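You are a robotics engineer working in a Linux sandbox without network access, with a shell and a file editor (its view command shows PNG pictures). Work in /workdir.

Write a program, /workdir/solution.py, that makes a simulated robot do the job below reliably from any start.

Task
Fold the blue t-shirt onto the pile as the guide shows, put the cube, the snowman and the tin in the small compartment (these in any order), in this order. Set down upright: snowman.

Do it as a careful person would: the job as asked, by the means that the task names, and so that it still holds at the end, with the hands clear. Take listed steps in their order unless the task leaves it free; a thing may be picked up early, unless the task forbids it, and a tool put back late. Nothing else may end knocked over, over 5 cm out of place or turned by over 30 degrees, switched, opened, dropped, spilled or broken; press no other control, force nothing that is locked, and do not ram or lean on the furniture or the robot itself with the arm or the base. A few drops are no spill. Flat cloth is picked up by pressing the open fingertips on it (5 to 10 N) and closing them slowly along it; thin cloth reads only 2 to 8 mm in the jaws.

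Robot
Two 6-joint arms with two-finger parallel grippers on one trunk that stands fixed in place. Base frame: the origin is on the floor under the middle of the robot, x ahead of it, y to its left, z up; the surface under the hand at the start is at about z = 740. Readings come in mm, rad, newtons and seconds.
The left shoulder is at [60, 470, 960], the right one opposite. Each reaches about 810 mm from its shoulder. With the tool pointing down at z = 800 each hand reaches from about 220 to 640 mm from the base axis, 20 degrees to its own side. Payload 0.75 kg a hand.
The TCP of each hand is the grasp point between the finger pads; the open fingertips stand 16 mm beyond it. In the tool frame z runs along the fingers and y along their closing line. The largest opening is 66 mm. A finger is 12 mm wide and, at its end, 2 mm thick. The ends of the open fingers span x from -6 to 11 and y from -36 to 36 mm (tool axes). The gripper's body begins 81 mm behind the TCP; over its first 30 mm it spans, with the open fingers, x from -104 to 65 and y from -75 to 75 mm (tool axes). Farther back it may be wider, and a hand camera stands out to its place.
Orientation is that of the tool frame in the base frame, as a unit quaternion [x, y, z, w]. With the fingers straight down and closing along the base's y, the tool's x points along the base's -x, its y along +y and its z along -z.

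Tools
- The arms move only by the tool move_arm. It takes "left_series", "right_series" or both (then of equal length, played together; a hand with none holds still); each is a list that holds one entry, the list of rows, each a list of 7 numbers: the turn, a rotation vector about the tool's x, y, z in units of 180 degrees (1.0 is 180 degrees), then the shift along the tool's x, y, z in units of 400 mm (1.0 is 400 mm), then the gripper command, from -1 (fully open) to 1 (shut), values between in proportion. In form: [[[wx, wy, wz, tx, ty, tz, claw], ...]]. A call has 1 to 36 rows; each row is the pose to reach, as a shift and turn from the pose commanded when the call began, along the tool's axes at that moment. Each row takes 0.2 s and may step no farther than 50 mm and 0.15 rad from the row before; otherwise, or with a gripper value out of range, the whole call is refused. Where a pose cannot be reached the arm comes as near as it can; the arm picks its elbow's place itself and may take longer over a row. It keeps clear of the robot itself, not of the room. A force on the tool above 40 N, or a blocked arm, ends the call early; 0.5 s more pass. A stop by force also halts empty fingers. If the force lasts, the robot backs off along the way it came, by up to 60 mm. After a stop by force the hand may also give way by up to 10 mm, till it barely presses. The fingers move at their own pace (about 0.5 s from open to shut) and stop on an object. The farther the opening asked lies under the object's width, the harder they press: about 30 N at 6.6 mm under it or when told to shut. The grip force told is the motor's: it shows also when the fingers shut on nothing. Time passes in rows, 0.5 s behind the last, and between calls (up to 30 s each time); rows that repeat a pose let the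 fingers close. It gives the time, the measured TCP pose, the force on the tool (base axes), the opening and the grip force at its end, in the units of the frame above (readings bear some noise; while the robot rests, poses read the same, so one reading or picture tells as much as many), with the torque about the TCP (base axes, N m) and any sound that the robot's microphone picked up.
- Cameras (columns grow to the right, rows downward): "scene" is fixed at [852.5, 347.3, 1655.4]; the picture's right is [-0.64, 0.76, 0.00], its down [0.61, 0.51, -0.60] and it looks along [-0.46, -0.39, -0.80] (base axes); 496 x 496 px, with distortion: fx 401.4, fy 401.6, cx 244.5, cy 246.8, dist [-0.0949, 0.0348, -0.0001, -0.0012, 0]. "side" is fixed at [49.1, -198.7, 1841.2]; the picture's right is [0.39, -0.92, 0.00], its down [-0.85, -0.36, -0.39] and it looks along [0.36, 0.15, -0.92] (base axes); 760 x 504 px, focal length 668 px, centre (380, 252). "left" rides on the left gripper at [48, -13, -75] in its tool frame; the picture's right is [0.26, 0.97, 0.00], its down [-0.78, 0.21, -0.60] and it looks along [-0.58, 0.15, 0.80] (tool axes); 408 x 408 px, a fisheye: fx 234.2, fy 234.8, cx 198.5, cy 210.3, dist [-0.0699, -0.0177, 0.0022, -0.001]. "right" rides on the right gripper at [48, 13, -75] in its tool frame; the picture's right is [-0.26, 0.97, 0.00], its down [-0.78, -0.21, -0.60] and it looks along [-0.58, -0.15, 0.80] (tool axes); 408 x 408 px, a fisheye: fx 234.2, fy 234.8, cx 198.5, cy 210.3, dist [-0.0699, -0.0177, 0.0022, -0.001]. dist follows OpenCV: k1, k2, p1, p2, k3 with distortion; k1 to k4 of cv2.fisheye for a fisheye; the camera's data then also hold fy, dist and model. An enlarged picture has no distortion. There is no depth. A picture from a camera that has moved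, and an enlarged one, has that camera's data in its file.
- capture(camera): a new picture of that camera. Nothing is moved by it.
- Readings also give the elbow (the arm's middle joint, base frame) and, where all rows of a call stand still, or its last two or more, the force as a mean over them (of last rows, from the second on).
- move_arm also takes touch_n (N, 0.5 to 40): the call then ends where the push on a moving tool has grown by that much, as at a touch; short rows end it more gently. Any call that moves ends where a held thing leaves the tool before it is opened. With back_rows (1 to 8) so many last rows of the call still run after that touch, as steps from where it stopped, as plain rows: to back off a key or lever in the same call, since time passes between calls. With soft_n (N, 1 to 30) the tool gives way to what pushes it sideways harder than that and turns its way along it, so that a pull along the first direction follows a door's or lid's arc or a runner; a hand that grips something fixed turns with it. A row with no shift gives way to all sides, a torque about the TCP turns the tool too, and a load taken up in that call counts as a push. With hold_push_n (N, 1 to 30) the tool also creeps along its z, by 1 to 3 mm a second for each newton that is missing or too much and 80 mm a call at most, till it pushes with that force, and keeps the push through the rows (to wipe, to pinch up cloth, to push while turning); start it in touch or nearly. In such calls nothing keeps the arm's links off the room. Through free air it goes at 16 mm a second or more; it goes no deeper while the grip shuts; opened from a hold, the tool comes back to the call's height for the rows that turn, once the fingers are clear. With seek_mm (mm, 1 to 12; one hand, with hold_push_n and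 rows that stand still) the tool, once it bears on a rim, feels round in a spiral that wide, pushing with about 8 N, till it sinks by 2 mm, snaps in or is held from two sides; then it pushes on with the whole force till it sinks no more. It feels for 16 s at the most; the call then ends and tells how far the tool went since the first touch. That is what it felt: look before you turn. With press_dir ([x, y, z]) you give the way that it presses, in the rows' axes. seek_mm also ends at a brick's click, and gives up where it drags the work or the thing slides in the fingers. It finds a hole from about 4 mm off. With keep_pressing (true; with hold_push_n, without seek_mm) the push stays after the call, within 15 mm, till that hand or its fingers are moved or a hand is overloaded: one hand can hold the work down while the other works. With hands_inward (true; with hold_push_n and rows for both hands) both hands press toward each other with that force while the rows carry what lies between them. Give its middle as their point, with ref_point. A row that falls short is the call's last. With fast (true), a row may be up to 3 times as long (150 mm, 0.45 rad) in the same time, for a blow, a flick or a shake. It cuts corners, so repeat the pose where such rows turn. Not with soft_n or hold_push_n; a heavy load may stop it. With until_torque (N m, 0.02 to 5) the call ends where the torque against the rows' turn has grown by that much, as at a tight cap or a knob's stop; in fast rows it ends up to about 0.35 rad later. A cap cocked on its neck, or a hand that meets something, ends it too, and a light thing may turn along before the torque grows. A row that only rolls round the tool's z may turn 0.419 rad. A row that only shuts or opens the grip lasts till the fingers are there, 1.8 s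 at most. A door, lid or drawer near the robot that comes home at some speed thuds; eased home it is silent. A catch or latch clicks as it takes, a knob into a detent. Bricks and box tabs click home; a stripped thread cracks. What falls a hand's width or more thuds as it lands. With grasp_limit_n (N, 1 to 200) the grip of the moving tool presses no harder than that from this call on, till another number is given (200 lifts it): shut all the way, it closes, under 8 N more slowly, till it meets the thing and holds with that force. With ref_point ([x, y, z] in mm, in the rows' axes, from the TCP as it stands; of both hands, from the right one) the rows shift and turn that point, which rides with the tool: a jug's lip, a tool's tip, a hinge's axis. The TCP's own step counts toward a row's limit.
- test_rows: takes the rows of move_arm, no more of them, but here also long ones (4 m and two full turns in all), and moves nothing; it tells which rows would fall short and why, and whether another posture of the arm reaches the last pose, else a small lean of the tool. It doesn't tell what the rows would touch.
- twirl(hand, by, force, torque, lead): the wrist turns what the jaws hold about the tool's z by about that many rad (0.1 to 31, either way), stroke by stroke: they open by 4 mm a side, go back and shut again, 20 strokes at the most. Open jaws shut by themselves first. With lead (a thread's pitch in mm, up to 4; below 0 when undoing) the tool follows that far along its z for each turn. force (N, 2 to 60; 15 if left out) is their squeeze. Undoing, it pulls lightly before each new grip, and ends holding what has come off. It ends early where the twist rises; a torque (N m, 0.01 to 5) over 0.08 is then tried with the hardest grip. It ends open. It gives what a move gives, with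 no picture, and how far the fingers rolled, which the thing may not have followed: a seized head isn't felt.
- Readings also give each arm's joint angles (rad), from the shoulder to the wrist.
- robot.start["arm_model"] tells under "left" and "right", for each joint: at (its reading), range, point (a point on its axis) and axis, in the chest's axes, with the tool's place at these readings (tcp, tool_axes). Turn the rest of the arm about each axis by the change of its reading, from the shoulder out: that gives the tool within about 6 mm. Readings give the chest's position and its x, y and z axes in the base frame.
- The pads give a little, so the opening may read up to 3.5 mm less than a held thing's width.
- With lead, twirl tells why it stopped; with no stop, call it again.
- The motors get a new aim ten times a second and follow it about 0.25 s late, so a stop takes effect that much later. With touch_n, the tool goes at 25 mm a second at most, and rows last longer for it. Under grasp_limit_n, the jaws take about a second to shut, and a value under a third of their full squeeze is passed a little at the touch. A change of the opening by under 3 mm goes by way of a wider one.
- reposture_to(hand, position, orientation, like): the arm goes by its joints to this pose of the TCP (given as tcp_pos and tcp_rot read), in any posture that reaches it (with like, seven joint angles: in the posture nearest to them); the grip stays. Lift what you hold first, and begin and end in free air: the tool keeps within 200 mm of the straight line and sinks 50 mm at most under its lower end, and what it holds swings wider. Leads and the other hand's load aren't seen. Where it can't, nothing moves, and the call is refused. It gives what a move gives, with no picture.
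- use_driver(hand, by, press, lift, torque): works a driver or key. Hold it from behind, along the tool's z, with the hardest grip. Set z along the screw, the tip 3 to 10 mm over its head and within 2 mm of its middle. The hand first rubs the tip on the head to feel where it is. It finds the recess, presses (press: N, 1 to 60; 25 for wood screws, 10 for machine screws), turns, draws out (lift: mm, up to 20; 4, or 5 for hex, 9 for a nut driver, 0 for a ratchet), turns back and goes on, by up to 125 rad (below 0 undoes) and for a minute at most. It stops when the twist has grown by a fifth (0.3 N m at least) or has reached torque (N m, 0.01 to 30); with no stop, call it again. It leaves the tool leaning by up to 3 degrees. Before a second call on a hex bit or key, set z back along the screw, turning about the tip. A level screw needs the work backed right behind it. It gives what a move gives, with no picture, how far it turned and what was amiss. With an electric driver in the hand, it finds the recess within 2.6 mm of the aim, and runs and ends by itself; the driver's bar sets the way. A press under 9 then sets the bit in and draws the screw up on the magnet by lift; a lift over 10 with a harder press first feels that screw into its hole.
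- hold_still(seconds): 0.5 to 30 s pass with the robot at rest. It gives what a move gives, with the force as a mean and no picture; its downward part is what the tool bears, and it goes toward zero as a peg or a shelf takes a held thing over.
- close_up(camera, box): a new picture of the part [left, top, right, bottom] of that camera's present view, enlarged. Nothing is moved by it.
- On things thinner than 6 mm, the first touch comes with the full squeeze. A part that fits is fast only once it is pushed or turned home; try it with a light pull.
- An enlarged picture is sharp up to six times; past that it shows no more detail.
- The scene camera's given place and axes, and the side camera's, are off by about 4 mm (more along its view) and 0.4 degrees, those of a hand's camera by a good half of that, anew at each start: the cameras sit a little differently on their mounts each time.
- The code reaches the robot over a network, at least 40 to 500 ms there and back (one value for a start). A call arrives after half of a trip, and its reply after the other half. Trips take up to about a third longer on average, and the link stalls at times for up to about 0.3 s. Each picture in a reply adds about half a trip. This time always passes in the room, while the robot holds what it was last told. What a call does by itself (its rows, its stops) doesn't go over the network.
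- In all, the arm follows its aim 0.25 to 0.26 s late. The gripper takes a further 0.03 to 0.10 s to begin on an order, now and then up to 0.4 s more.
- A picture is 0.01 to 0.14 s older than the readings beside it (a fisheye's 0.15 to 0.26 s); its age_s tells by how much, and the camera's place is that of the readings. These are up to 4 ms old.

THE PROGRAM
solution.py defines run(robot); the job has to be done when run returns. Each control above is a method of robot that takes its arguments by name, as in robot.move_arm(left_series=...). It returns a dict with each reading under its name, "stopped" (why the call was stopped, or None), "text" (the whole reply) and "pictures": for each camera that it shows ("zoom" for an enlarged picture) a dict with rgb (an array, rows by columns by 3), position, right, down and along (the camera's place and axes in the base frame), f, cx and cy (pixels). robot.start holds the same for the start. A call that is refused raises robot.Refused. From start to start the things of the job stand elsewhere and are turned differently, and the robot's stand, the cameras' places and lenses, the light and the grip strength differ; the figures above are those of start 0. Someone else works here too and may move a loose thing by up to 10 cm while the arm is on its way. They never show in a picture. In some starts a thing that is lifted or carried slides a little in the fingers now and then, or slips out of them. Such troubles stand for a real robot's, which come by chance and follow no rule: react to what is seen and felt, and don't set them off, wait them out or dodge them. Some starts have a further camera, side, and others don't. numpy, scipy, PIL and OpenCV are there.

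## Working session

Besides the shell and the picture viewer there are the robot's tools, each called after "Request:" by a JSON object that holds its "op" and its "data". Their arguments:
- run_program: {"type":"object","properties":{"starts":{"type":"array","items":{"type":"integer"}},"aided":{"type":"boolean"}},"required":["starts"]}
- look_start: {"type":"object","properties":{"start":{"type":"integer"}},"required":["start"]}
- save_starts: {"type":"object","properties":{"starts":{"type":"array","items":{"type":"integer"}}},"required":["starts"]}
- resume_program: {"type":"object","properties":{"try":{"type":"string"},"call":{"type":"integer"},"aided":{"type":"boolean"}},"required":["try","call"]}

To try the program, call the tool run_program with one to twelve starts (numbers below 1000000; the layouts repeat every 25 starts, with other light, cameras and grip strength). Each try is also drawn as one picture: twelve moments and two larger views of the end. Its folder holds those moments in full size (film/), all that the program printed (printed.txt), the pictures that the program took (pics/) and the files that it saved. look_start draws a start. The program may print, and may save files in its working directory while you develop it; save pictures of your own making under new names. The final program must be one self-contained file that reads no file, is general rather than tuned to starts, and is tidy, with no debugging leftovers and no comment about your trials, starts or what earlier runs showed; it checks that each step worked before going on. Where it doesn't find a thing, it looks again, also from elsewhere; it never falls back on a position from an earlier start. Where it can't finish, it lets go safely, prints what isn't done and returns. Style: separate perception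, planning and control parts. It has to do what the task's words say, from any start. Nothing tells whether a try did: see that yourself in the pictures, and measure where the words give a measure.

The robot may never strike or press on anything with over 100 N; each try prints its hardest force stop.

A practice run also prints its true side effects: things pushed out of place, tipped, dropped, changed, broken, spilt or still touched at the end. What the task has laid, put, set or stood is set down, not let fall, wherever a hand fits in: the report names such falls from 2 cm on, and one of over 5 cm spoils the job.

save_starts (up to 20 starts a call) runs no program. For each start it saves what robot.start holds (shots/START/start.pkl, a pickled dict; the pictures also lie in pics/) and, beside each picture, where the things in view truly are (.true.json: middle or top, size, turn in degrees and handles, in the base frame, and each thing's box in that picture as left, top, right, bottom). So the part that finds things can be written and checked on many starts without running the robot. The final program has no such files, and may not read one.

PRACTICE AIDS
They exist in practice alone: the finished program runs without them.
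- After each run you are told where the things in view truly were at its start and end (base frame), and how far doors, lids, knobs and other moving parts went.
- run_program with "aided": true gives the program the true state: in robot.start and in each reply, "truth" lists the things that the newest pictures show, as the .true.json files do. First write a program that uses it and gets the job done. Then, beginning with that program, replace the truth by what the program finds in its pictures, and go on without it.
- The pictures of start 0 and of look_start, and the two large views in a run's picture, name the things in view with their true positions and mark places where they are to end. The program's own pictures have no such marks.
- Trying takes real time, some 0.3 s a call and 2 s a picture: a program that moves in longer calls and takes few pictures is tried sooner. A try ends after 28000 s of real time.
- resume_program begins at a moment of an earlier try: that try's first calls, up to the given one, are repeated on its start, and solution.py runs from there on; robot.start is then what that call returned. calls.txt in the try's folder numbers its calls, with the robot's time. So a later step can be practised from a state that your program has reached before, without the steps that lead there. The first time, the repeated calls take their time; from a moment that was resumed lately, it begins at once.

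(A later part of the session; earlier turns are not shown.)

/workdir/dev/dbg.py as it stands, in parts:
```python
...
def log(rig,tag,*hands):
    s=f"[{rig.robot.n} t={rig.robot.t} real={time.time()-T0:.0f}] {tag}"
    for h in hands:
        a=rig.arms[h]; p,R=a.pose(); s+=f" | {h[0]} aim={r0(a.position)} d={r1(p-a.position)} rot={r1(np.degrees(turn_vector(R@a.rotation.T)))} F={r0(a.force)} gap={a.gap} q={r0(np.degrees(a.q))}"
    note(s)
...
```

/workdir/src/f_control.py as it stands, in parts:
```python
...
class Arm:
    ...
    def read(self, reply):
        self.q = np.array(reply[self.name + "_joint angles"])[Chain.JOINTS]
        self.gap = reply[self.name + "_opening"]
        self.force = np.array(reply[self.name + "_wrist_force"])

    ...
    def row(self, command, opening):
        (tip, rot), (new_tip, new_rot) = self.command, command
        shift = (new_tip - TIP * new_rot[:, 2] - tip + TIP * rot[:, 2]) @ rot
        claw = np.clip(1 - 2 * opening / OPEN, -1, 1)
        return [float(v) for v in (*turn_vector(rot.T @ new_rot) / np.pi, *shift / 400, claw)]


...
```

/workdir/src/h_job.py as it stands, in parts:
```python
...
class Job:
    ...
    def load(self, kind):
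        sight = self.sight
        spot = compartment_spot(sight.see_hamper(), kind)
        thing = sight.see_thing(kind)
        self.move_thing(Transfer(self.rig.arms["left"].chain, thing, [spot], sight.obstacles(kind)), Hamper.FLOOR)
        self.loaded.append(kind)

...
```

View /workdir/tmp/m.png

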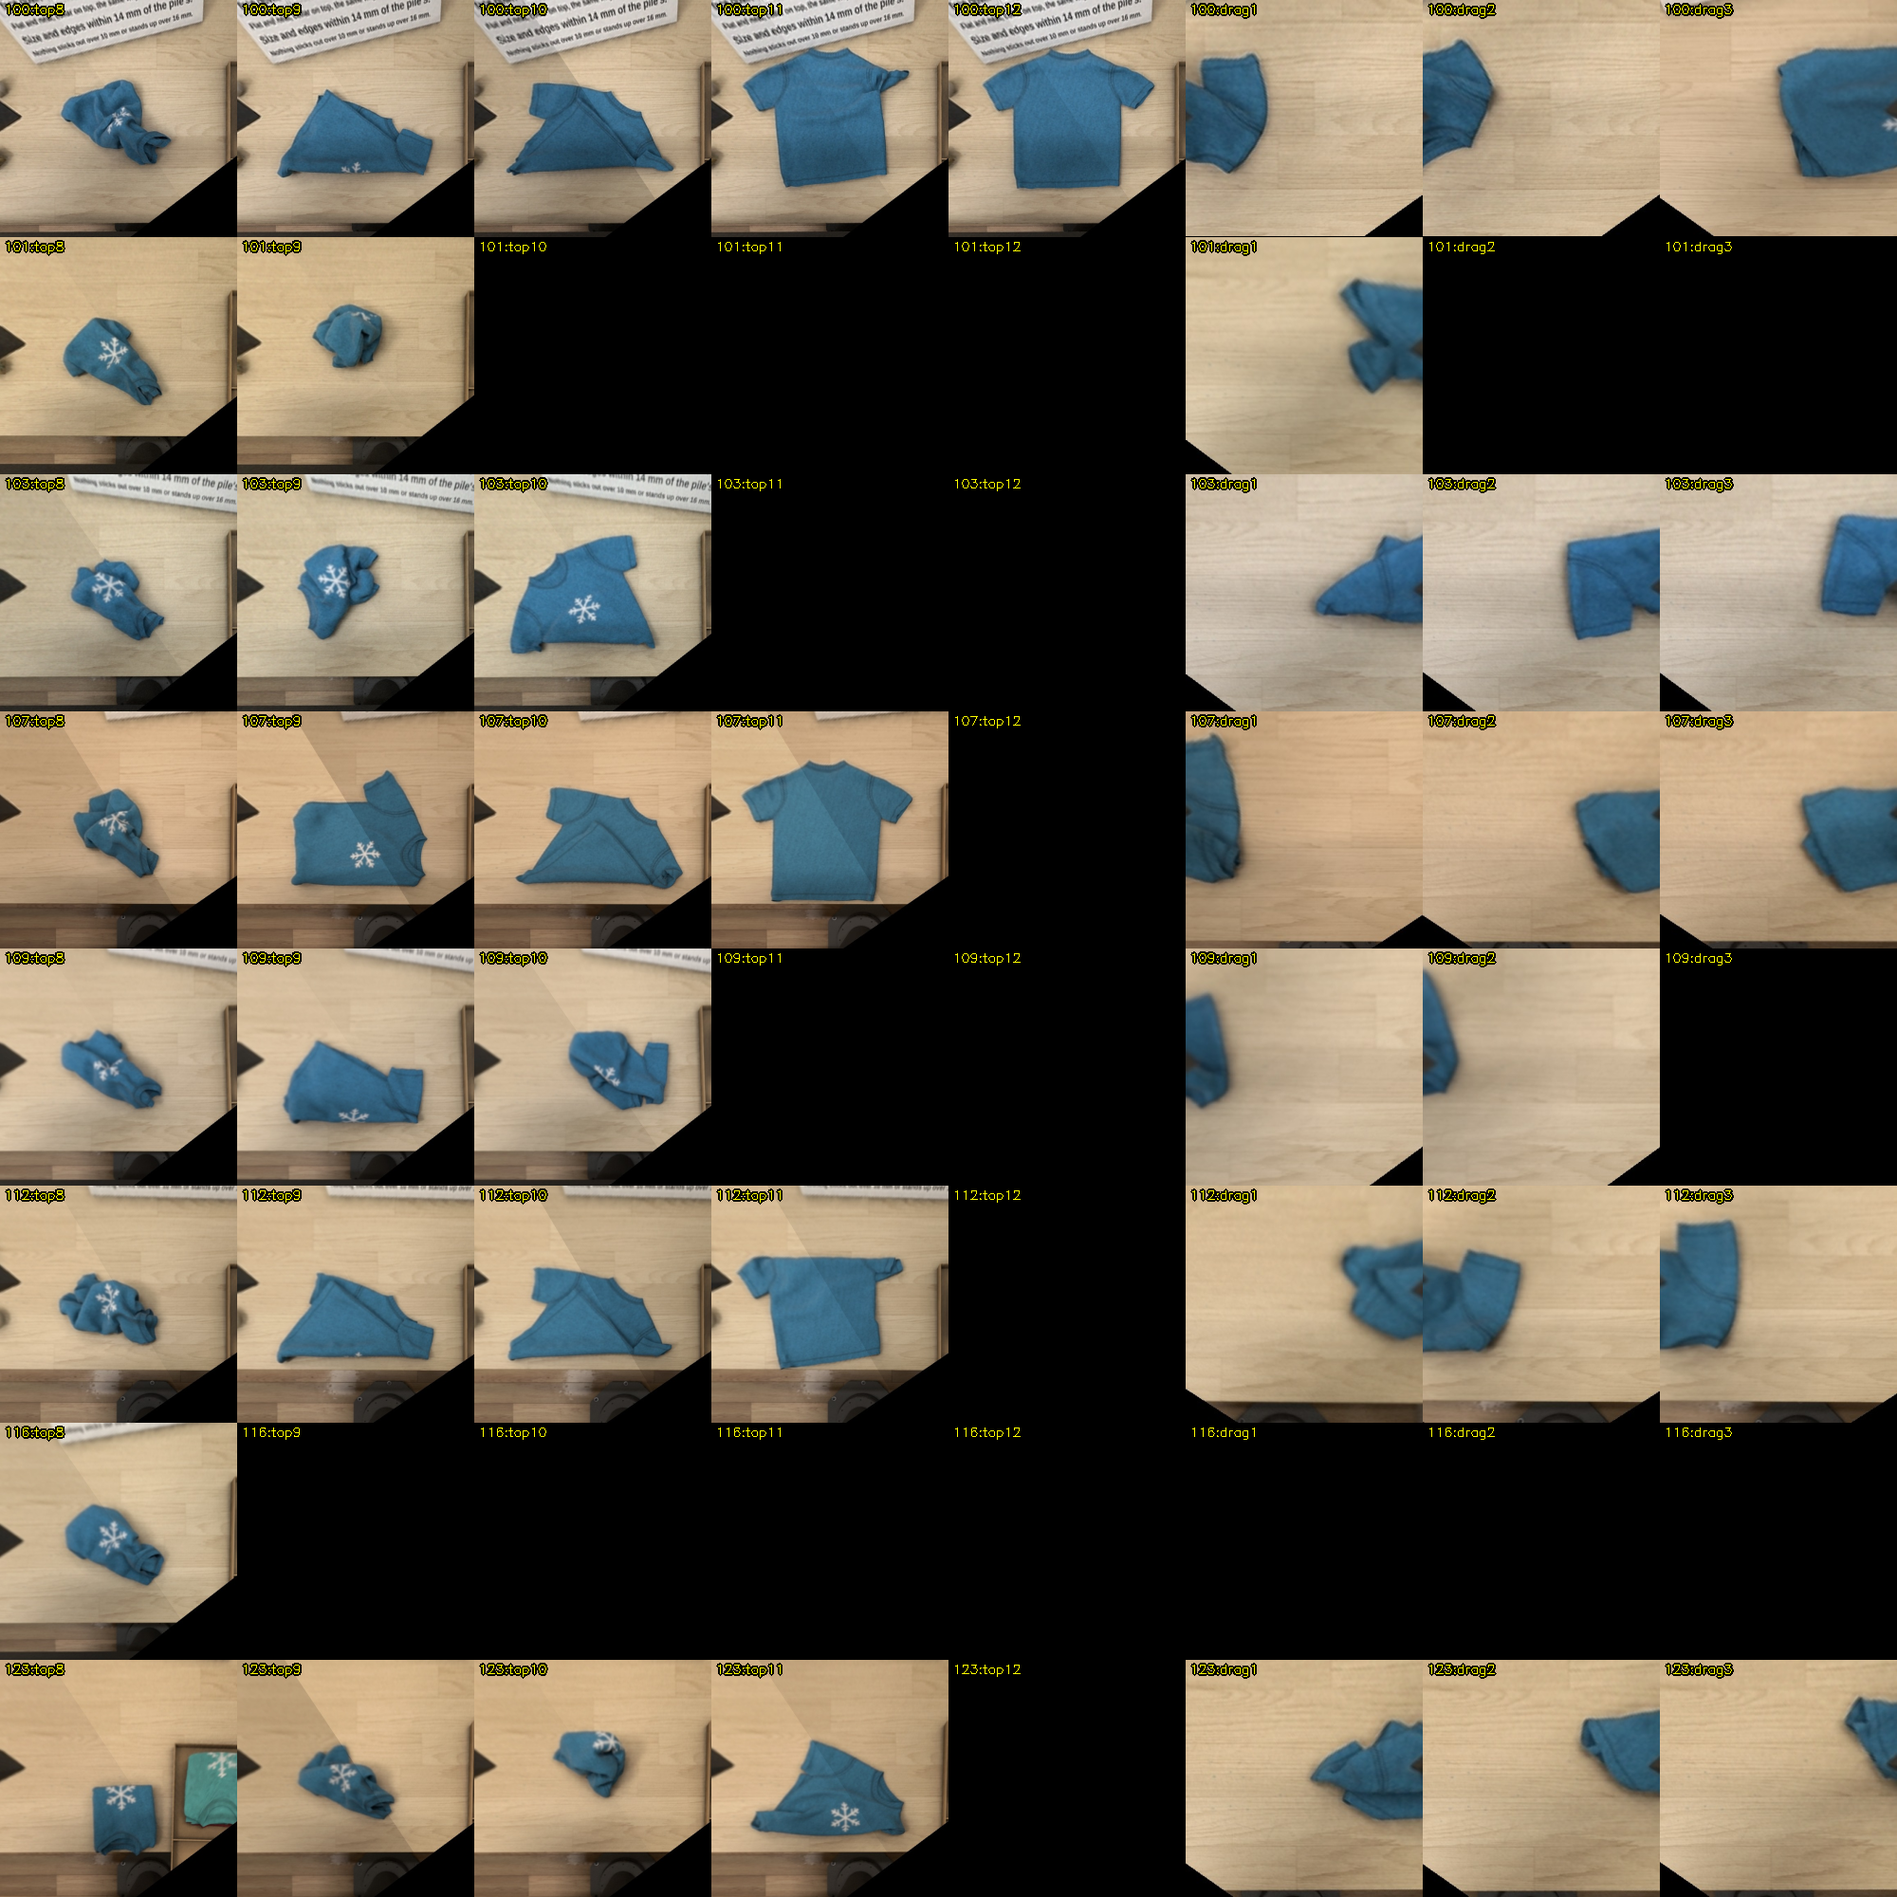

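View /workdir/tmp/m2.png

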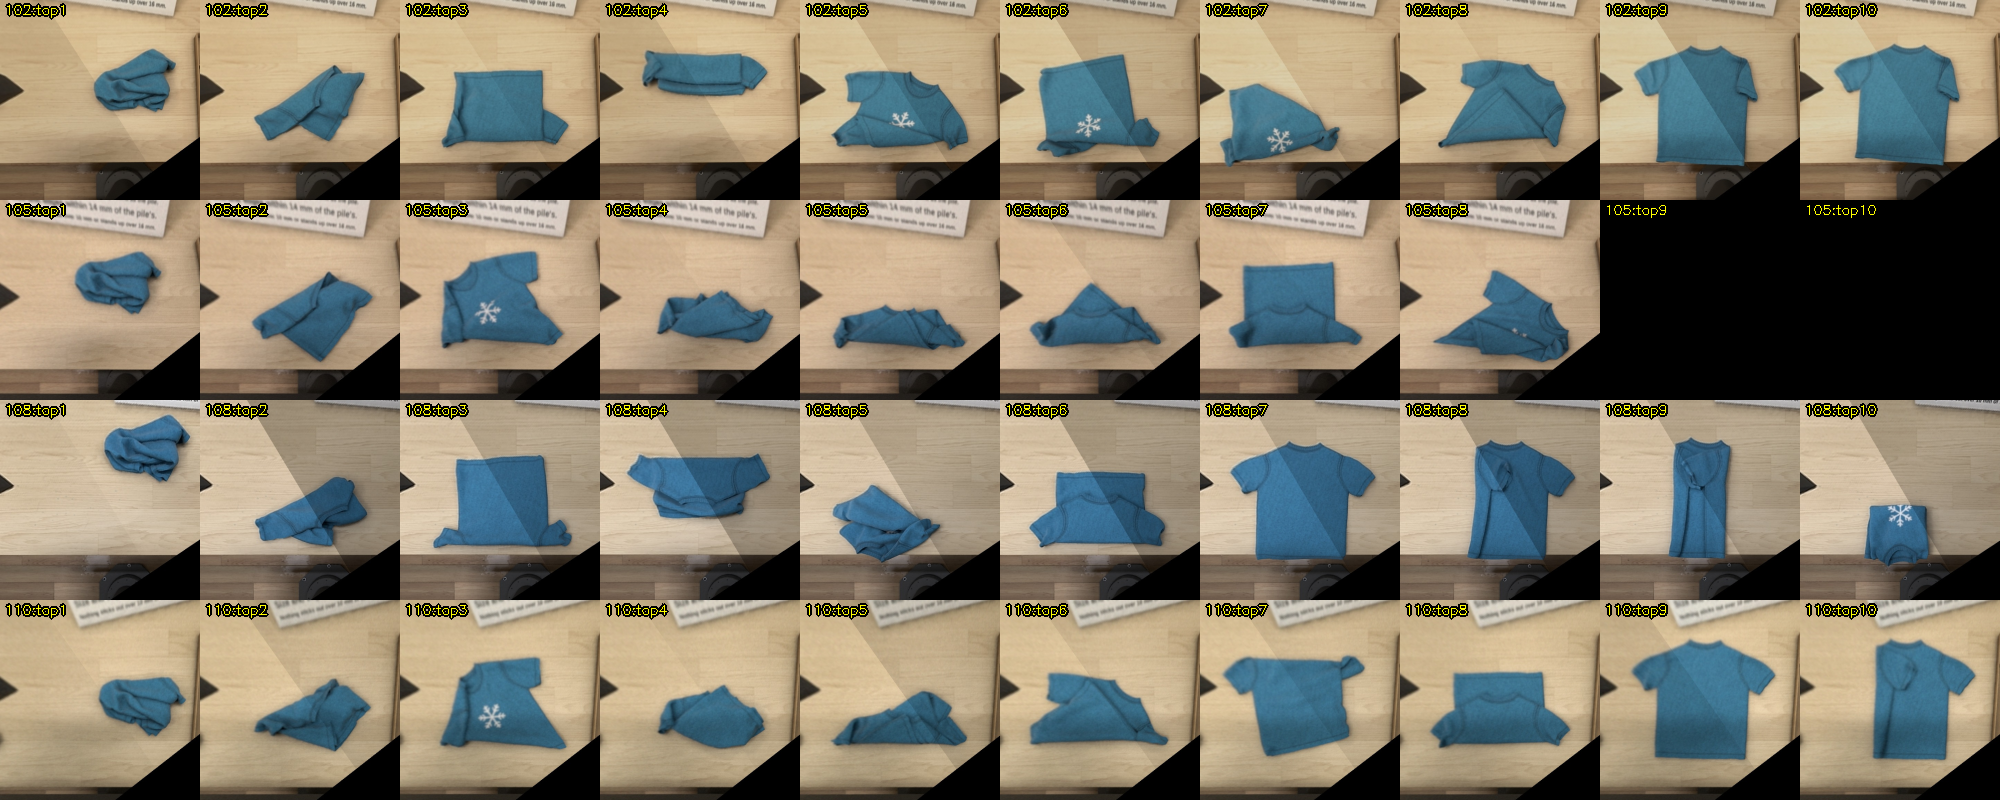

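```bash
cd /workdir && cat > dev/v24.py <<'E'
import pickle,glob,re,sys,numpy as np
for d in sorted(sum([glob.glob(f'runs/{r}_start*') for r in sys.argv[1].split(',')],[])):
    L=open(d+'/log.txt').read().split('\n'); sl=None; row=None
    for i,l in enumerate(L):
        m=re.match(r'hem \(\[(.*?)\], \[(\d+), (\d+)\]',l)
        if m: last=(m.group(1).split(', ')[3:],int(m.group(2)),int(m.group(3)))
        if l.startswith('strip'): row=[last,l[6:]]
        if l.startswith('carry hem') and row: row.append(l[6:])
        m=re.match(r'pile0 look (\d+) over (\[.*?\]) angle (\S+) fill (\S+).*top (\S+)',l)
        if m and row:
            T=pickle.load(open(f'{d}/look{int(m.group(1)):03d}.pkl','rb'))['things']; t=T['blue baby t-shirt']; p=T['folded teal baby t-shirt']
            a=np.radians(p['yaw']+90); R=np.array([[np.cos(a),np.sin(a)],[-np.sin(a),np.cos(a)]])
            own=((np.array(t['own_corners'])[:,:2]-p['centre'][:2])@R.T).round().astype(int).tolist()
            print(d[5:8],d[-3:],*row,'|',m.group(2),m.group(3),m.group(4),m.group(5),own)
E
python3 dev/v24.py 019,020,021; grep -A3 "^carry hem" runs/021_start123/log.txt | cut -c1-330;  cat src/f_hands.py
```

```text
020 104 (['248', '323'], 3678, 5125) [161, 159, 155, 152, 147, 144, 150, 156] 327 hem [-85, 75] ends [-67, 57] open [47, 53] | [11, 13, -19, 12] 0 0.89 827.0 [[68, 82], [90, -66], [-3, -27], [-16, 50]]
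020 115 (['256', '341'], 4813, 4493) [125, 127, 129, 131, 134, 132, 131, 135] 341 hem [-60, 66] ends [-42, 48] open [52, 45] | [-12, 2, 5, -7] -5 0.85 815.0 [[71, 7], [55, -49], [28, 50], [17, -42]]
020 119 (['255', '341'], 4548, 4644) [134, 136, 134, 131, 132, 133, 136, 139] 341 hem [-66, 70] ends [-48, 52] open [46, 44] | [-20, 0, 4, 0] 1 0.87 816.0 [[85, 14], [78, -29], [7, 28], [-9, -12]]
020 121 (['257', '336'], 4410, 4615) [118, 123, 123, 125, 127, 130, 135, 140] 337 hem [-60, 62] ends [-42, 44] open [44, 42] | [-9, 0, -2, -11] -2 0.86 819.0 [[42, -43], [60, -27], [-1, 39], [-5, -21]]
020 122 (['258', '343'], 4798, 4573) [145, 146, 144, 144, 145, 145, 148, 154] 342 hem [-79, 67] ends [-61, 49] open [53, 61] | [-12, 11, -5, 9] 3 0.89 815.0 [[72, 64], [83, -69], [-8, 19], [19, 1]]
020 124 (['251', '330'], 4214, 4239) [159, 159, 160, 158, 157, 154, 154, 163] 340 hem [-85, 75] ends [-62, 57] open [40, 47] | [-13, -1, -4, 15] -3 0.9 817.0 [[66, 61], [77, -57], [26, 13], [-9, 41]]
021 100 (['257', '340'], 4455, 4373) [146, 146, 145, 145, 145, 144, 147, 152] 341 hem [-73, 74] ends [-55, 56] open [50, 54] | [-11, 7, 0, 11] -5 0.89 815.0 [[69, 45], [57, -50], [-15, 33], [6, 14]]
021 101 (['249', '330'], 4925, 4304) [140, 139, 135, 139, 140, 138, 144, 152] 331 hem [-69, 71] ends [-51, 53] open [56, 54] | [-9, 8, -8, 7] 4 0.86 814.0 [[73, 67], [72, -39], [-12, 42], [27, -14]]
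021 103 (['257', '337'], 4789, 4074) [152, 151, 148, 146, 146, 146, 147, 151] 338 hem [-78, 75] ends [-58, 57] open [40, 43] | [-5, 3, -5, -2] -1 0.86 818.0 [[72, 71], [57, -32], [7, 42], [-2, -4]]
021 107 (['257', '343'], 4656, 4421) [139, 139, 138, 138, 138, 138, 139, 143] 349 hem [-70, 69] ends [-52, 51] open [49, 49] | [-4, -12, -9, 16] -4 0.89 819.0 [[66, 82], [59, -41], [-19, 46], [-14, 10]]
021 108 (['258', '333'], 4591, 4715) [155, 149, 150, 150, 148, 147, 149, 156] 346 hem [-80, 72] ends [-62, 54] open [45, 54] | [-11, 4, -7, 14] -4 0.91 813.0 [[68, 37], [76, -52], [-7, 34], [-7, 7]]
021 109 (['256', '342'], 4889, 4841) [173, 169, 163, 158, 156, 154, 149, 152] 346 hem [-85, 85] ends [-67, 67] open [47, 44] | [0, 6, -10, 15] -3 0.87 814.0 [[66, 62], [62, -61], [-1, 34], [-12, 16]]
021 112 (['253', '335'], 5190, 3961) [152, 150, 146, 146, 145, 143, 143, 146] 346 hem [-82, 67] ends [-63, 51] open [40, 62] | [7, 28, -5, 12] 19 0.74 824.0 [[5, -124], [44, -62], [-26, 4], [-6, 24]]
021 116 (['257', '339'], 4590, 4426) [137, 138, 139, 140, 140, 139, 140, 144] 342 hem [-66, 71] ends [-48, 53] open [46, 42] | [-2, -5, -5, 7] -5 0.87 815.0 [[63, 23], [48, -41], [-5, 32], [-13, 9]]
021 123 (['258', '342'], 4596, 3168) [114, 117, 121, 123, 126, 130, 132, 138] 347 hem [-54, 61] ends [-36, 43] open [54, 47] | [-7, 17, -5, -3] 3 0.76 821.0 [[5, -108], [59, -40], [-23, 8], [1, 19]]
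carry hem [-54, 61] ends [-36, 43] open [54, 47]
[316 t=479.4 real=1561] pinch yaw3/lean30 yaw3/lean30 | r aim=[309, -50, 742] d=[8.8, 1.0, 5.4] rot=[0.8, -0.9, -0.7] F=[-4, -6, 14] gap=4.6 q=[47, 37, 103, 57, 28, 3] | l aim=[305, 21, 742] d=[2.3, -3.4, 6.6] rot=[-0.5, 0.1, 0.4] F=[-2, 5, 12] gap=9.1 q=[54, 37, 103, 50, 21, 12]
[323 t=500.4 real=1768] hamper look39 [374, -240, 178] c=0.20 true=([384, -234, 752], 88.0, 0)
pilelaid look 39 [-9, 21, -5, -4] top 832.0 corners [[77, -59], [68, 65], [-92, 24], [-68, -85]] neck [66, -8]
def pinch(rig, grips, hover=25.0, tries=1):
    """Takes hold of cloth: the open fingertips press on it and close slowly. A hand that gets none bites deeper."""
    if any(grip.rotation is None for grip in grips.values()):
        orient_grips(rig.arms, grips, rig.guide)
    rig.travel(**{hand: Step(at(grip.point, grip.z + hover + 45), grip.rotation, grip.opening)
                  for hand, grip in grips.items()})
    rig.move(**{hand: Step(at(grip.point, grip.z + hover), speed=150) for hand, grip in grips.items()})
    rig.trim(*grips)
    steps = {}
    for hand, grip in grips.items():
        low = grip.z + 8 * abs(grip.rotation[2, 0])
        steps[hand] = [Step(at(grip.point, low + grip.opening / 2 * abs(grip.rotation[2, 1])), speed=80),
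                       Step(press=PINCH_PRESS, seconds=0.4),
                       Step(at(grip.end + 4 * unit(grip.end - grip.point), low), None, 0, PINCH_PRESS, seconds=1.0)]
    try:
        rig.move(False, **steps)
    except Halted:
        for grip in grips.values():
            grip.z += 4
    for hand in grips:
        arm = rig.arms[hand]
        arm.trim, arm.least_gap = np.zeros(6), CLOTH_GAP if FIRM_CLOTH_GAP < arm.gap < 12 else None
    empty = {hand: grip.deeper() for hand, grip in grips.items() if not rig.arms[hand].least_gap}
    if empty:
        let_go(rig, {hand: 45 * UP for hand in empty})
        if tries == 1:
            raise Trouble("the fingers got no cloth")
        pinch(rig, empty, hover, tries - 1)


def take_over(rig, ways):
    """Hands that hold cloth follow lists of Steps. If they are stopped, they let go; two hands first go back."""
    try:
        rig.move(**ways)
    except Halted:
        if len(ways) > 1:
            passed = np.argmin([norm(step.position - rig.arms["left"].position) for step in ways["left"]])
            rig.move(**{hand: way[passed::-1] for hand, way in ways.items()})
        let_go(rig, {hand: 70 * UP for hand in ways})
        raise


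def let_go(rig, shifts, opening=30.0):
    """Opens hands and takes each away by its shift."""
    steps = {}
    for hand, shift in shifts.items():
        arm = rig.arms[hand]
        position, arm.least_gap = arm.position + shift, None
        steps[hand] = [Step(opening=opening, seconds=0.4),
                       Step(position, eased(arm.chain, position, arm.rotation), speed=150)]
    rig.move(**steps)


def lay_off(rig, onward, opening):
    """Lets go of laid cloth: one finger stays while the other opens the way `onward`, so the edge can unroll there."""
    steps = {}
    for hand, way in onward.items():
        arm = rig.arms[hand]
        free, arm.least_gap = arm.position + at(way * opening / 2, 2), None
        steps[hand] = [Step(position, eased(arm.chain, position, arm.rotation), opening, speed=120, seconds=0.6)
                       for position in (free, free + at(way * 5, 55))]
    rig.move(**steps)


def draw_out(rig, outward, opening, back):
    """Lets go of cloth that lies on a slanting finger, and draws that finger out from under it."""
    steps = {}
    for hand, way in outward.items():
        arm = rig.arms[hand]
        rise, arm.least_gap = opening / 2 * abs(arm.rotation[2, 1]), None
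        places = [arm.position + at(way * out, rise + up) for out, up in ((0.4 * opening, 0), (back, 6), (back + 12, 60))]
        steps[hand] = [Step(position, eased(arm.chain, position, arm.rotation), opening, speed=110, seconds=0.6)
                       for position in places]
    rig.move(**steps)


def stretch(rig, most, pull=8.0):
    """Draws the hands apart till the cloth between them holds them back. Gives the span at which it is just taut."""
    left, right = rig.arms["left"], rig.arms["right"]
    while True:
        between = left.position - right.position
        lag = norm(between) - norm(left.pose()[0] - right.pose()[0])
        if lag > pull or norm(between) > most:
            return norm(between) - lag - 6
        rig.move(**{hand: Step(rig.arms[hand].position + SIDE[hand] * 6 * unit(between)) for hand in HANDS})


def abreast(rig, stations, span):
    """Ways for both hands, `span` apart along y, whose middle passes these points."""
    between = rig.arms["left"].position - rig.arms["right"].position
    return {hand: [(np.add(station, (0, SIDE[hand] * span / 2, 0)),
                    yaw_of(rig.arms[hand].rotation) + wrap(90 - heading(between))) for station in stations]
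            for hand in HANDS}


def stand_by(rig, hand):
    """Takes an empty hand up and to its own side."""
    rig.travel(**{hand: Step([330, SIDE[hand] * 380, 1000], tool(-SIDE[hand] * 30, 30), OPEN)})


def slide_hamper(rig, hamper, poses):
    """The right hand takes the hamper by its divider and slides it through poses of x, y and heading."""
    arm, total = rig.arms["right"], poses[-1][2] - hamper.angle
    yaw = min((hamper.angle - 90, hamper.angle + 90),
              key=lambda yaw: max(abs(wrap(yaw - 20)), abs(wrap(yaw - 20) + total)))
    hold = at(hamper.world(Hamper.DIVIDER, 0), TABLE + 11)
    rotation = eased(arm.chain, hold, leaned(arm.chain, hold, tool(yaw)))
    rig.travel(right=Step(hold + 110 * UP, eased(arm.chain, hold + 110 * UP, rotation), 22))
    rig.move(right=Step(hold - 34 * rotation[:, 2], rotation, speed=150))
    rig.trim("right")
    rig.move(right=[Step(hold, speed=70), Step(opening=0, seconds=0.8)])
    arm.trim = np.zeros(6)
    if not 0.8 < arm.gap < 7 or arm.pose()[0][2] > Hamper.RIM - 5:
        raise Trouble("the fingers missed the hamper's divider")
    arm.least_gap = CLOTH_GAP
    rig.move(right=slide_steps(arm, hamper, poses))
    let_go(rig, dict(right=75 * UP), 20)


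def pick_up(rig, plan):
    """The left hand takes a small thing."""
    arm, (position, rotation), width = rig.arms["left"], plan.take, plan.thing.kind.width
    near = position - 52 * rotation[:, 2]
    high = at(near, TABLE + 125)
    rig.travel(left=Step(high, eased(arm.chain, high, rotation), plan.opening))
    rig.move(left=Step(near, rotation, speed=120))
    rig.trim("left")
    rig.move(left=[Step(position, speed=70), Step(opening=width - 8, seconds=0.8), Step(seconds=0.2)])
    arm.trim = np.zeros(6)
    if not width - 5.5 < arm.gap < width + 3:
        let_go(rig, dict(left=near - position + 30 * UP), plan.opening)
        raise Trouble(f"the fingers missed the {plan.thing.kind.name}")
    arm.least_gap = width - 6.5


def set_down(rig, plan):
    """The left hand carries its thing to the planned spot, lowers it onto the floor there and lets go."""
    arm, (position, rotation) = rig.arms["left"], plan.put
    rig.move(left=plan.carry_steps())
    rig.trim("left")
    rig.move(left=[Step(position + 6 * UP, rotation, speed=70), Step(position - UP, speed=20), Step(seconds=0.2)])
    arm.least_gap, arm.trim = None, np.zeros(6)
    rig.move(left=[Step(opening=plan.release, seconds=0.8), Step(position - 55 * rotation[:, 2], speed=70)])
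    let_go(rig, dict(left=50 * UP), plan.release)
```

```bash
cd /workdir && sed -n 1,32p runs/021_start102/log.txt | cut -c1-200; grep -l "no free place" runs/0*/log.txt; cat runs/020_start117/printed.txt | tail -5; grep -n "hamper look" runs/020_start117/log.txt | cut -c1-150; cat src/d_things.py
```

```text
edge 284.0 near 294 guide [743, -13, -8] offset [-4, 1, 1]
[86 t=108.8 real=138] top0 look3 area=25395 hem=[[462, -107, 741], [494, -102, 742]] sl=[[442, -103, 743], [554, -160, 741]] neck=[499, -47, 742] open=0.28 top=795.0
[90 t=115.7 real=148] hamper look4 [492, -389, 3] c=0.33 true=([492, -395, 752], -88.0, 0)
  tin look5 r=230 [560, 74, 0] s=0.82 true=([561, 71, 752], 70.0, 0)
  cube look5 r=230 [432, 160, 75] s=1.21 true=([433, 159, 758], 166.0, 0)
  snowman look5 r=230 [458, 321, 0] s=0.91 true=([462, 319, 771], 121.0, 0)
  cube look6 r=45 [430, 160, 75] s=1.41 true=([433, 159, 758], 166.0, 0)
  tin look6 r=230 [560, 74, 0] s=0.82 true=([561, 71, 752], 70.0, 0)
  snowman look6 r=230 [458, 321, 0] s=0.91 true=([462, 319, 771], 121.0, 0)
  snowman look7 r=45 [458, 320, 0] s=1.11 true=([462, 319, 771], 121.0, 0)
  tin look7 r=230 [560, 74, 0] s=0.82 true=([561, 71, 752], 70.0, 0)
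  tin look8 r=45 [558, 72, 0] s=1.00 true=([561, 71, 752], 70.0, 0)
[105 t=143.4 real=233] park
  snowman look9 r=45 [457, 321, 0] s=1.11 true=([462, 319, 771], 121.0, 0)
[108 t=146.8 real=237] park
  cube look10 r=45 [430, 160, 77] s=1.39 true=([433, 159, 758], 166.0, 0)
  cube look12 r=45 [430, 160, 75] s=1.40 true=([433, 159, 758], 166.0, 0)
plan cube cost=19 lean=0 yaw=-15->-8 goal=[421, 421, 740]
[120 t=165.2 real=256] picked cube | l aim=[430, 160, 755] d=[-0.7, 1.3, -1.6] rot=[0.4, 0.3, 0.1] F=[1, -1, 5] gap=35.0 q=[41, 42, 84, -2, 55, 26]
[124 t=176.8 real=268] set
  cube look13 r=45 [420, 422, 82] s=1.41 true=([424, 421, 758], 172.0, 0)
[127 t=179.1 real=271] park
  tin look14 r=45 [558, 73, 0] s=1.00 true=([561, 71, 752], 70.0, 0)
!! park: Trouble('there is no free place for the tin')
[133 t=187.2 real=280] free_hands
[133 t=187.2 real=280] park
  tin look16 r=45 [558, 72, 0] s=1.00 true=([561, 71, 752], 70.0, 0)
  tin look18 r=45 [558, 72, 0] s=1.00 true=([561, 71, 752], 70.0, 0)
plan tin cost=19 lean=20 yaw=-45->-9 goal=[571, 391, 740]
[145 t=204.8 real=301] picked tin | l aim=[560, 71, 752] d=[2.9, 1.0, 0.9] rot=[-0.3, -0.1, 0.6] F=[-5, 4, 1] gap=47.9 q=[38, 60, 50, 1, 50, -8]
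[149 t=215.2 real=313] set
  tin look19 r=45 [570, 390, 0] s=0.99 true=([574, 390, 752], 106.0, 0)
runs/018_start102/log.txt
runs/019_start102/log.txt
runs/020_start115/log.txt
runs/021_start102/log.txt
4:[89 t=157.1 real=178] hamper look4 [460, -416, 7] c=0.31 true=([456, -397, 752], -82.0, 0)
35:[179 t=345.2 real=460] hamper look24 [461, -416, 7] c=0.30 true=([456, -397, 752], -82.0, 0)
69:[278 t=558.0 real=1650] hamper look33 [459, -415, 7] c=0.30 true=([456, -397, 752], -82.0, 0)
72:[287 t=590.5 real=1702] hamper look34 [386, -226, 178] c=0.32 true=([384, -213, 752], 89.0, 0)
78:[303 t=630.9 real=2070] hamper look36 [417, -208, 179] c=0.32 true=([414, -191, 752], 89.0, 0)
# ======================================================================================================================
# Perception: the hamper and its pile
# ======================================================================================================================

class Hamper(Frame):
    """The hamper as seen from above. Its frame runs from its middle toward the small compartment."""

    LENGTH, WIDTH, FLOOR, RIM, PILE_TOP = 320.0, 220.0, TABLE + 4, TABLE + 24, TABLE + 44
    DIVIDER, COMPARTMENT, PILE = 70.0, 114.0, -48.0

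    def __init__(self, pictures, pile, table_edge, expected_angle):
        grid, levels = Grid.around(pile, 260), []
        for z in (self.RIM, TABLE):
            image, seen = grid.view(pictures, z)
            red, _, light = np.moveaxis(tints(image), -1, 0)
            seen &= grid.points(z)[..., 0] > table_edge + 6
            hidden = ~seen | grow(grow(light < np.median(light[seen]) - 1.2, -3), 6)
            levels.append(np.where(hidden, np.nan, light - 2 * np.abs(red - pictures[0].wood[0])))
        rim, normals = self.rim(8.0)

        def contrast(pose, depth):
            """How much more the outside is like the table than the inside. A wall that shows ends on the table."""
            frame = Frame(pose[:2], pose[2])
            shows = ((frame.local(pictures[0].position) - rim) * normals).sum(1) > 0
            points = frame.world(*(rim + np.multiply.outer([depth, -depth, -depth - 4], normals)).transpose(2, 0, 1))
            outside, *inside = np.where(shows, *[grid.value(level, points) for level in levels[::-1]])
            return np.nan_to_num(np.clip(outside - np.mean(inside, 0), -0.15, 0.35)).mean()

        poses = [(*Frame(pile, angle).world(u - self.PILE, v), angle)
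                 for angle in range(0, 360, 3) for u in (-16, -8, 0, 8, 16) for v in (-16, -8, 0, 8, 16)]
        best = np.array(max(poses, key=lambda pose: contrast(pose, 7.0)
                            - 0.04 * (expected_angle is not None and abs(wrap(pose[2] - expected_angle)) > 90)))
        for step, depth in ((2.0, 4.0), (1.0, 2.0), (0.4, 1.5)):
            poses = best + (np.array(list(np.ndindex(7, 7, 7))) - 3) * (step, step, step / 3)
            best = max(poses, key=lambda pose: contrast(pose, depth))
        self.contrast = contrast(best, 2.0)
        super().__init__(best[:2], wrap(best[2] - 90) + 90)

    def distance(self, point):
        """How far a point lies outside the rim; below zero inside."""
        return (np.abs(self.local(point)) - (self.LENGTH / 2, self.WIDTH / 2)).max(-1)

    def in_compartment(self, point):
        return self.distance(point) < -10 and self.local(point)[0] > self.DIVIDER + 10

    @classmethod
    def rim(cls, pitch):
        """Points along the rim, as u and v, and the way out at each."""
        half, points, normals = np.array([cls.LENGTH, cls.WIDTH]) / 2, [], []
        for normal in np.array([(1, 0), (0, 1), (-1, 0), (0, -1)]):
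            reach = np.abs(left_of(normal)) @ half
            for along in np.arange(-reach, reach, pitch):
                points.append(normal * half + along * left_of(normal))
                normals.append(normal)
        return np.array(points), np.array(normals)


def find_hamper(pictures, centre, stacked, *known):
    """Fits the hamper's rim round the pile, whose top may be its own or the shirt. Gives the better fit, or None."""
    grid, fits = Grid.around(centre, 260, 2.0), []
    own, shirt = [footprint(grid, [pictures], Hamper.PILE_TOP, colour) for colour in (PILE_COLOUR, SHIRT_COLOUR)]
    for top in (own | shirt, own) if stacked else (own, own | shirt):
        top = filled(largest(grow(top, -4 / grid.pitch)))
        if top.sum() * grid.pitch ** 2 > 6000 and not (fits and fits[0].contrast > 0.18):
            fits.append(Hamper(pictures, grid.where(top).mean(0), *known))
    return max(fits, key=lambda fit: fit.contrast, default=None)


class Folded(Shape):
    """A folded garment's outline. Its frame runs from the middle of its bounds toward the collar."""

    LENGTH, WIDTH = 178.0, 163.0

    def __init__(self, points, angle):
        super().__init__(points, Frame(points.mean(0), angle))
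        self.centre_on_sides(self.u.min() + 25, self.u.max() - 45)
        low, high = np.percentile(self.u, [0.3, 99.9])
        self.set_frame(Frame(self.frame.world((low + high) / 2, 0), self.frame.angle))
        self.length, self.width = high - low, float(np.ptp(np.percentile(self.v, [0.5, 99.5])))

    def overhangs(self, pile):
        """By how much it reaches past each edge of a pile that has this frame: fold, right side, collar, left side."""
        low, high = np.percentile(pile.local(self.points), [0.3, 99.7], axis=0)
        return np.r_[-low, high] - np.tile([self.LENGTH, self.WIDTH], 2) / 2

    def faults(self, pile):
        """What keeps it from lying neatly on a pile that has this frame."""
        overhangs = self.overhangs(pile)
        checks = {"it reaches past the pile's edge": overhangs.max() > 20,
                  "it falls short of the pile's edge": overhangs.min() < -20,
                  "it is not of the pile's size": np.abs(overhangs[:2] + overhangs[2:] - 3).max() > 25,
                  "it lies askew": abs(wrap(self.frame.angle - pile.angle)) > 8,
                  "it is not square": len(self.points) < 0.8 * self.length * self.width}
        return [fault for fault, found in checks.items() if found]


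def top_garment(pile, pictures, z, colour):
    """What covers the middle of the pile with this colour, or None."""
    grid = Grid.around(pile.origin, 150)
    points = grid.where(filled(largest(footprint(grid, [pictures], z, colour))))
    return Folded(points, pile.angle) if (np.abs(pile.local(points)) < 60).all(1).sum() > 2500 else None


# ======================================================================================================================
# Perception: the table's edge, the guide and the small things
# ======================================================================================================================

def table_edge(pictures):
    """The x of the table's near edge: where, toward the robot, the light first falls off across a whole row."""
    grid, drops = Grid((165, 400), (-200, 200)), []
    for picture in pictures:
        image, seen = grid.view([picture], TABLE)
        light = np.log(image[..., 0] + 5.0)
        drops.append(np.where(seen[:-5] & seen[5:], light[:-5] - light[5:], np.nan))
    drops = np.hstack(drops)
    shares = (drops > 0.25).sum(1) / np.maximum((~np.isnan(drops)).sum(1), 100)
    return grid.corner[0] - (shares > min(0.6, 0.9 * shares.max())).argmax() - 4


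def paint_marks(picture, distance):
    """Channels for fine blue print, blue spots smaller than a garment, and what is paler or yellower than the table."""
    tint, scale = tints(picture.rgb, 0.7), picture.focal[0] / distance
    red, yellow = np.moveaxis(tint[..., :2] - picture.wood, -1, 0)
    light = tint[..., 2] - np.percentile(tint[..., 2], 70)
    blue = np.clip((0.55 * yellow - red - 0.04) / 0.22, 0, 1) * (light > -2.2)
    pale = np.clip((-yellow - 0.04) / 0.14, 0, 1) * np.clip(3 * (light + 1.0), 0, 1) * (1 - blue)
    warm = np.clip((yellow - 0.02) / 0.06, 0, 1) * (light > -1.2)
    deep = np.clip((-red - 0.19) / 0.12, 0, 1) * (light > -2.2)
    solid = grow(grow(deep > 0.6, -6 * scale), 6 * scale)
    _, labels, stats, _ = cv2.connectedComponentsWithStats(solid.astype(np.uint8))
    large = stats[:, cv2.CC_STAT_AREA] > 1900 * scale ** 2
    large[np.r_[labels[0], labels[-1], labels[:, 0], labels[:, -1]]] = True
    cloth = grow(solid & large[labels], 8 * scale)
    solid = grow(solid, 4 * scale)
    marks = np.dstack([blue * ~solid, deep * solid, pale * (1 - deep), warm]) * ~cloth[..., None]
    return marks.astype(np.float32)


class Guide(Frame):
    """The folding guide, a board that leans back. Its frame runs from the middle of its foot to the back."""

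    WIDTH, HEIGHT, SLOPE = 420.0, 265.0, 0.5

    def __init__(self, pictures):
        grid = Grid((480, 900), (-450, 420), 2.0)
        white = np.zeros(grid.shape, bool)
        for picture in pictures:
            marks, seen = picture.sample(grid.points(TABLE + 2), paint_marks(picture, 600))
            white |= seen & (marks[..., 2] > 0.6)
        white = largest(grow(white, -2))
        if white.sum() < 1500:
            raise Trouble("the folding guide is not in sight")
        hull = cv2.convexHull(grid.where(grow(white, 2)).astype(np.float32))[:, 0]
        sides = [(a, b) for a, b in zip(hull, np.roll(hull, -1, 0)) if abs(wrap(heading(b - a) + 90)) < 35]
        a, b = max(sides, key=lambda side: norm(side[1] - side[0]))
        super().__init__(a, heading(b - a) + 90)
        u, v = self.local(hull).T
        self.origin = self.world(0, v[u < 10].max() - self.WIDTH / 2)

    def room(self, centres, radii):
        """How far these balls stay off the board."""
        u, v = np.moveaxis(self.local(centres), -1, 0)
        height = centres[..., 2] - TABLE
        before = (self.SLOPE * height - u) / np.hypot(1, self.SLOPE)
        return (np.max([before, np.abs(v) - self.WIDTH / 2, height - self.HEIGHT], 0) - radii).min(-1)


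def rings(centre, radii, axes=np.eye(3)[:2], square=False, lace=0.0, spot=0.0, pale=0.0, warm=0.0):
    """Sample points on circles or squares, as rows of: the point, the way its face looks, and a weight for each mark."""
    count = 24 if square else 14
    angles = np.radians((np.arange(count * len(radii)) + 0.5) * 360 * (1 + (not square) * 0.382 / count) / count)
    ways = np.c_[np.cos(angles), np.sin(angles)]
    ways /= np.abs(ways).max(1, keepdims=True) if square else 1
    points = np.repeat(radii, count)[:, None] * ways @ axes + centre
    weights = np.array([lace, spot, pale, warm]) / len(points)
    return np.c_[points, np.tile([*np.cross(*axes), *weights], (len(points), 1))]


def cube_face(normal, along):
    axes, centre = np.array([along, np.cross(normal, along)], float), 18 * (UP + normal)
    return np.r_[rings(centre, [2.0, 6.0, 9.5, 12.0], axes, lace=1.5, pale=0.6),
                 rings(centre, [17.0], axes, True, lace=-1.5, pale=-0.6)]


def snowflake(centre):
    """Its six arms, and the gaps between them."""
    arm = np.array([0.02, 0, 0.008, 0])
    return np.array([[*(centre + radius * at(direction(angle), 0)), *UP, *(-arm if angle % 60 else arm)]
                     for angle in range(0, 360, 30) for radius in (8.0, 10.5, 13.0)])


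class Kind:
    """A small thing: its width, its height, the height to hold it at, and the pattern that it shows from above."""

    def __init__(self, name, width, height, waist, least, pattern, square=False):
        self.name, self.width, self.height, self.waist = name, width, height, waist
        self.least, self.pattern, self.square = least, np.vstack(pattern), square


SNOWMAN = Kind("snowman", 40.0, 62.0, 21.0, 0.7,
               [rings(54 * UP, [3.0, 7.0, 10.5], spot=0.8), rings(54 * UP, [16.0, 21.0], spot=-1.2),
                rings(19 * UP, [12.0, 17.0], spot=0.4, pale=0.4), rings(19 * UP, [25.0], pale=-0.3)])
TIN = Kind("tin", 50.0, 24.0, 20.0, 0.55, [rings(24 * UP, [6.0, 13.0, 18.0, 22.0], lace=0.7, spot=-1.0, pale=1.0),
                                           rings(24 * UP, [27.0, 31.0], spot=-1.5, pale=-1.0)])
CUBE = Kind("cube", 36.0, 36.0, 23.0, 0.45,
            [cube_face(UP, (1, 0, 0)), *[cube_face(at(direction(a), 0), UP) for a in range(0, 360, 90)],
             snowflake(36 * UP), rings(36 * UP, [8.0], spot=-0.75, pale=-0.3), rings(10 * UP, [42.0], lace=-1.0),
             rings(36 * UP, [20.0], spot=-0.75, pale=-0.8), rings(36 * UP, [14.5, 16.5], square=True, warm=0.5),
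             rings(36 * UP, [19.5, 21.5], square=True, warm=-0.5)], square=True)
KINDS = (TIN, CUBE, SNOWMAN)


class Thing:
    """A small thing at that of the given places where a picture shows it best, standing on the level `floor`."""

    def __init__(self, kind, picture, places, floor=TABLE):
        self.kind, self.floor, self.picture = kind, floor, picture
        self.marks = paint_marks(picture, norm(at(places.mean(0), floor + 30) - picture.position))
        self.xy, self.angle, self.score = self.best_fit(kind.pattern[kind.pattern[:, 5] > 0.5], places, [0.0])
        for pitch, turns in ((1.5, np.arange(0, 180, 7.5)), (0.5, np.arange(-6, 7, 2.0))):
            places = self.xy + pitch * (np.array(list(np.ndindex(9, 9))) - 4)
            self.xy, self.angle, self.score = self.best_fit(kind.pattern, places,
                                                            self.angle + turns if kind.square else [0.0])
        self.found = self.score > kind.least

    def best_fit(self, pattern, places, angles):
        fits = []
        for angle in angles:
            spin = turn(np.radians(angle) * UP).T
            bases = np.c_[places, np.full(len(places), self.floor)]
            marks, seen = self.picture.sample(bases[:, None] + pattern[:, :3] @ spin, self.marks)
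            facing = np.clip(unit(self.picture.position - bases) @ (pattern[:, 3:6] @ spin).T, 0, 1)
            facing[:, pattern[:, 5] > 0.5] = 1
            scores = ((marks * pattern[:, 6:]).sum(-1) * facing).sum(1) - 2 * (~seen).mean(1)
            fits.append((places[scores.argmax()], angle, scores.max()))
        return max(fits, key=lambda fit: fit[2])

    @property
    def waist(self):
        return at(self.xy, self.floor + self.kind.waist)
```

```bash
cd /workdir && cat dev/t1.py && grep -n "def wood_mask" -A14 src/*.py && cat src/g_setup.py && grep -n "no free place" -B3 -A6 runs/020_start115/log.txt runs/019_start102/log.txt | cut -c1-170
```

```text
import glob
for f in sorted(glob.glob('src/*.py'))+['dev/dbg.py']: exec(open(f).read())
def P_(d):
    p=Picture.__new__(Picture); p.__dict__.update(d); return p
def V_(d):
    V=[[P_(p) for p in v] for v in d['V']]
    for v in V:
        if getattr(v[0],'wood',None) is None:
            im,seen=Grid((300,600),(-150,450),2.0).view(v,TABLE); w=wood_tint(tints(im),seen)[:2]
            for p in v: p.wood=w
    return V
src/b_calib.py:23:def wood_mask(image, seen):
src/b_calib.py-24-    tint = tints(image, 1.5)
src/b_calib.py-25-    off = tint - wood_tint(tint, seen)
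src/b_calib.py-26-    return seen & (np.abs(off[..., 0]) < 0.07) & (np.abs(off[..., 1]) < 0.11) & (off[..., 2] > -0.55)
src/b_calib.py-27-
src/b_calib.py-28-
src/b_calib.py-29-def grain(image, seen):
src/b_calib.py-30-    """The fine pattern of the bare wood in a top view, and where the wood is bare."""
src/b_calib.py-31-    bare = grow(wood_mask(image, seen), -3)
src/b_calib.py-32-    weight = bare.astype(np.float32)
src/b_calib.py-33-    grey = np.log(image.astype(np.float32).sum(-1) + 15) * weight
src/b_calib.py-34-    fine, coarse = [cv2.GaussianBlur(grey, (0, 0), s) / (cv2.GaussianBlur(weight, (0, 0), s) + 1e-6) for s in (1, 4.5)]
src/b_calib.py-35-    return np.clip(fine - coarse, -0.03, 0.03) * weight, bare
src/b_calib.py-36-
src/b_calib.py-37-
# ======================================================================================================================
# The job: getting to know the table and the arms
# ======================================================================================================================

def table_points(x_range, y_range, pitch):
    return Grid(x_range, y_range, pitch).points(TABLE).reshape(-1, 3)


def rest(rig, hand):
    """Takes a hand out of the scene camera's view of the work."""
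    work = table_points((250, 700), (-550, 450), 40)
    rig.swing(hand, *rest_pose(rig.arms[hand].chain, hand, rig.scene.position, work))


def map_table(rig):
    for hand in HANDS:
        rest(rig, hand)
    pictures = rig.scene_pictures(table_points((180, 820), (-620, 680), 20), 110)
    rig.table.add(pictures)
    rig.learn_wood("scene", pictures)
    return pictures


def calibrate(rig, hand):
    """Shows the hand's camera the table from varied poses, and learns from that how the arm's readings are off."""
    arm = rig.arms[hand]
    poses = calibration_poses(arm.chain, hand)
    rig.swing(hand, poses[0][0] + 50 * UP, poses[0][1])
    pictures = []
    for position, rotation in poses:
        rig.move(**{hand: Step(position, rotation)})
        rig.wait()
        first = len(arm.calibration.sightings) < 2
        pictures.append(rig.hand_picture(hand))
        sighting = rig.table.locate(pictures[-1], (35, 12, 4) if first else (10, 4))
        if sighting:
            arm.calibration.learn(arm.q, *sighting)
            arm.position, arm.rotation = arm.calibration.pose(arm.aim_q)
    rig.learn_wood(hand, pictures)
    if len(arm.calibration.sightings) < 4:
        raise Trouble(f"the {hand} hand's camera does not find its place over the table")


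def hand_views(rig, hand, points, tiles=(1, 1)):
    """Enlarged pictures from a hand at rest, in columns and rows, that cover these points as far as it sees them."""
    whole = rig.hand_cameras[hand]
    whole.position, whole.axes = rig.arms[hand].calibration.camera(rig.arms[hand].q)
    size, overlap = np.array(whole.rgb.shape[1::-1]), 3 if tiles[1] == 1 else 16
    pixels = np.clip(whole.project(points), 8, size - 8)
    low, span = pixels.min(0), np.ptp(pixels, axis=0) / tiles
    boxes = [np.r_[np.maximum(low + cell * span - overlap, 0), np.minimum(low + (cell + 1) * span + overlap, size)]
             for cell in map(np.array, np.ndindex(*tiles))]
    return [rig.hand_picture(hand, [int(v) for v in box]) for box in boxes]


def look_down(rig, centre, radius, height=420.0, hands=HANDS, tiles=(1, 1)):
    """Empty hands look down at a part of the table. Gives each one's pictures."""
    closest = 170 if len(hands) > 1 else 0
    poses = {hand: view_pose(rig.arms[hand].chain, centre, height, closest, rig.guide) for hand in hands}
    for hand, arm in rig.arms.items():
        if hand not in hands and arm.least_gap is None and SIDE[hand] * arm.position[1] < 300:
            stand_by(rig, hand)
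    rig.travel(**{hand: Step(*pose, OPEN) for hand, pose in poses.items()})
    for hand in hands:
        if not rig.arms[hand].synced:
            rig.swing(hand, *poses[hand])
    rig.wait()
    ring = np.array([at(centre[:2] + radius * direction(a), TABLE) for a in range(0, 360, 20)])
    return [hand_views(rig, hand, ring, tiles) for hand in hands]
runs/020_start115/log.txt-20-  tin look12 r=45 [358, 392, 0] s=0.99 true=([356, 400, 752], 105.0, 0)
runs/020_start115/log.txt-21-[124 t=175.9 real=271] park
runs/020_start115/log.txt-22-  cube look13 r=45 [488, 112, 62] s=0.93 true=([486, 120, 758], -27.0, 0)
runs/020_start115/log.txt:23:!! park: Trouble('there is no free place for the cube')
runs/020_start115/log.txt-24-[130 t=184.1 real=280] free_hands
runs/020_start115/log.txt-25-[130 t=184.1 real=280] park
runs/020_start115/log.txt-26-  cube look15 r=45 [488, 112, 64] s=0.91 true=([486, 120, 758], -27.0, 0)
runs/020_start115/log.txt-27-  cube look17 r=45 [489, 112, 64] s=0.94 true=([486, 120, 758], -27.0, 0)
runs/020_start115/log.txt-28-plan cube cost=16 lean=0 yaw=-26->-11 goal=[481, 391, 740]
runs/020_start115/log.txt-29-[142 t=204.6 real=301] picked cube | l aim=[489, 112, 755] d=[-1.7, 0.2, -1.9] rot=[0.2, 0.1, -0.1] F=[1, -1, 3] gap=34.8 q=[39, 54, 59, 2, 6
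--
runs/019_start102/log.txt-22-  cube look13 r=45 [420, 422, 82] s=1.39 true=([424, 420, 758], 172.0, 0)
runs/019_start102/log.txt-23-[127 t=179.2 real=280] park
runs/019_start102/log.txt-24-  tin look14 r=45 [558, 72, 0] s=1.00 true=([561, 71, 752], 70.0, 0)
runs/019_start102/log.txt:25:!! park: Trouble('there is no free place for the tin')
runs/019_start102/log.txt-26-[133 t=187.3 real=289] free_hands
runs/019_start102/log.txt-27-[133 t=187.3 real=289] park
runs/019_start102/log.txt-28-  tin look16 r=45 [559, 72, 0] s=1.00 true=([561, 71, 752], 70.0, 0)
runs/019_start102/log.txt-29-  tin look18 r=45 [559, 72, 0] s=1.00 true=([561, 71, 752], 70.0, 0)
runs/019_start102/log.txt-30-plan tin cost=19 lean=20 yaw=-45->-9 goal=[571, 391, 740]
runs/019_start102/log.txt-31-[145 t=205.0 real=311] picked tin | l aim=[561, 70, 752] d=[1.9, -0.2, 1.7] rot=[-0.4, -0.4, 0.4] F=[-6, 4, 1] gap=47.9 q=[39, 60, 50, 1, 50,
```

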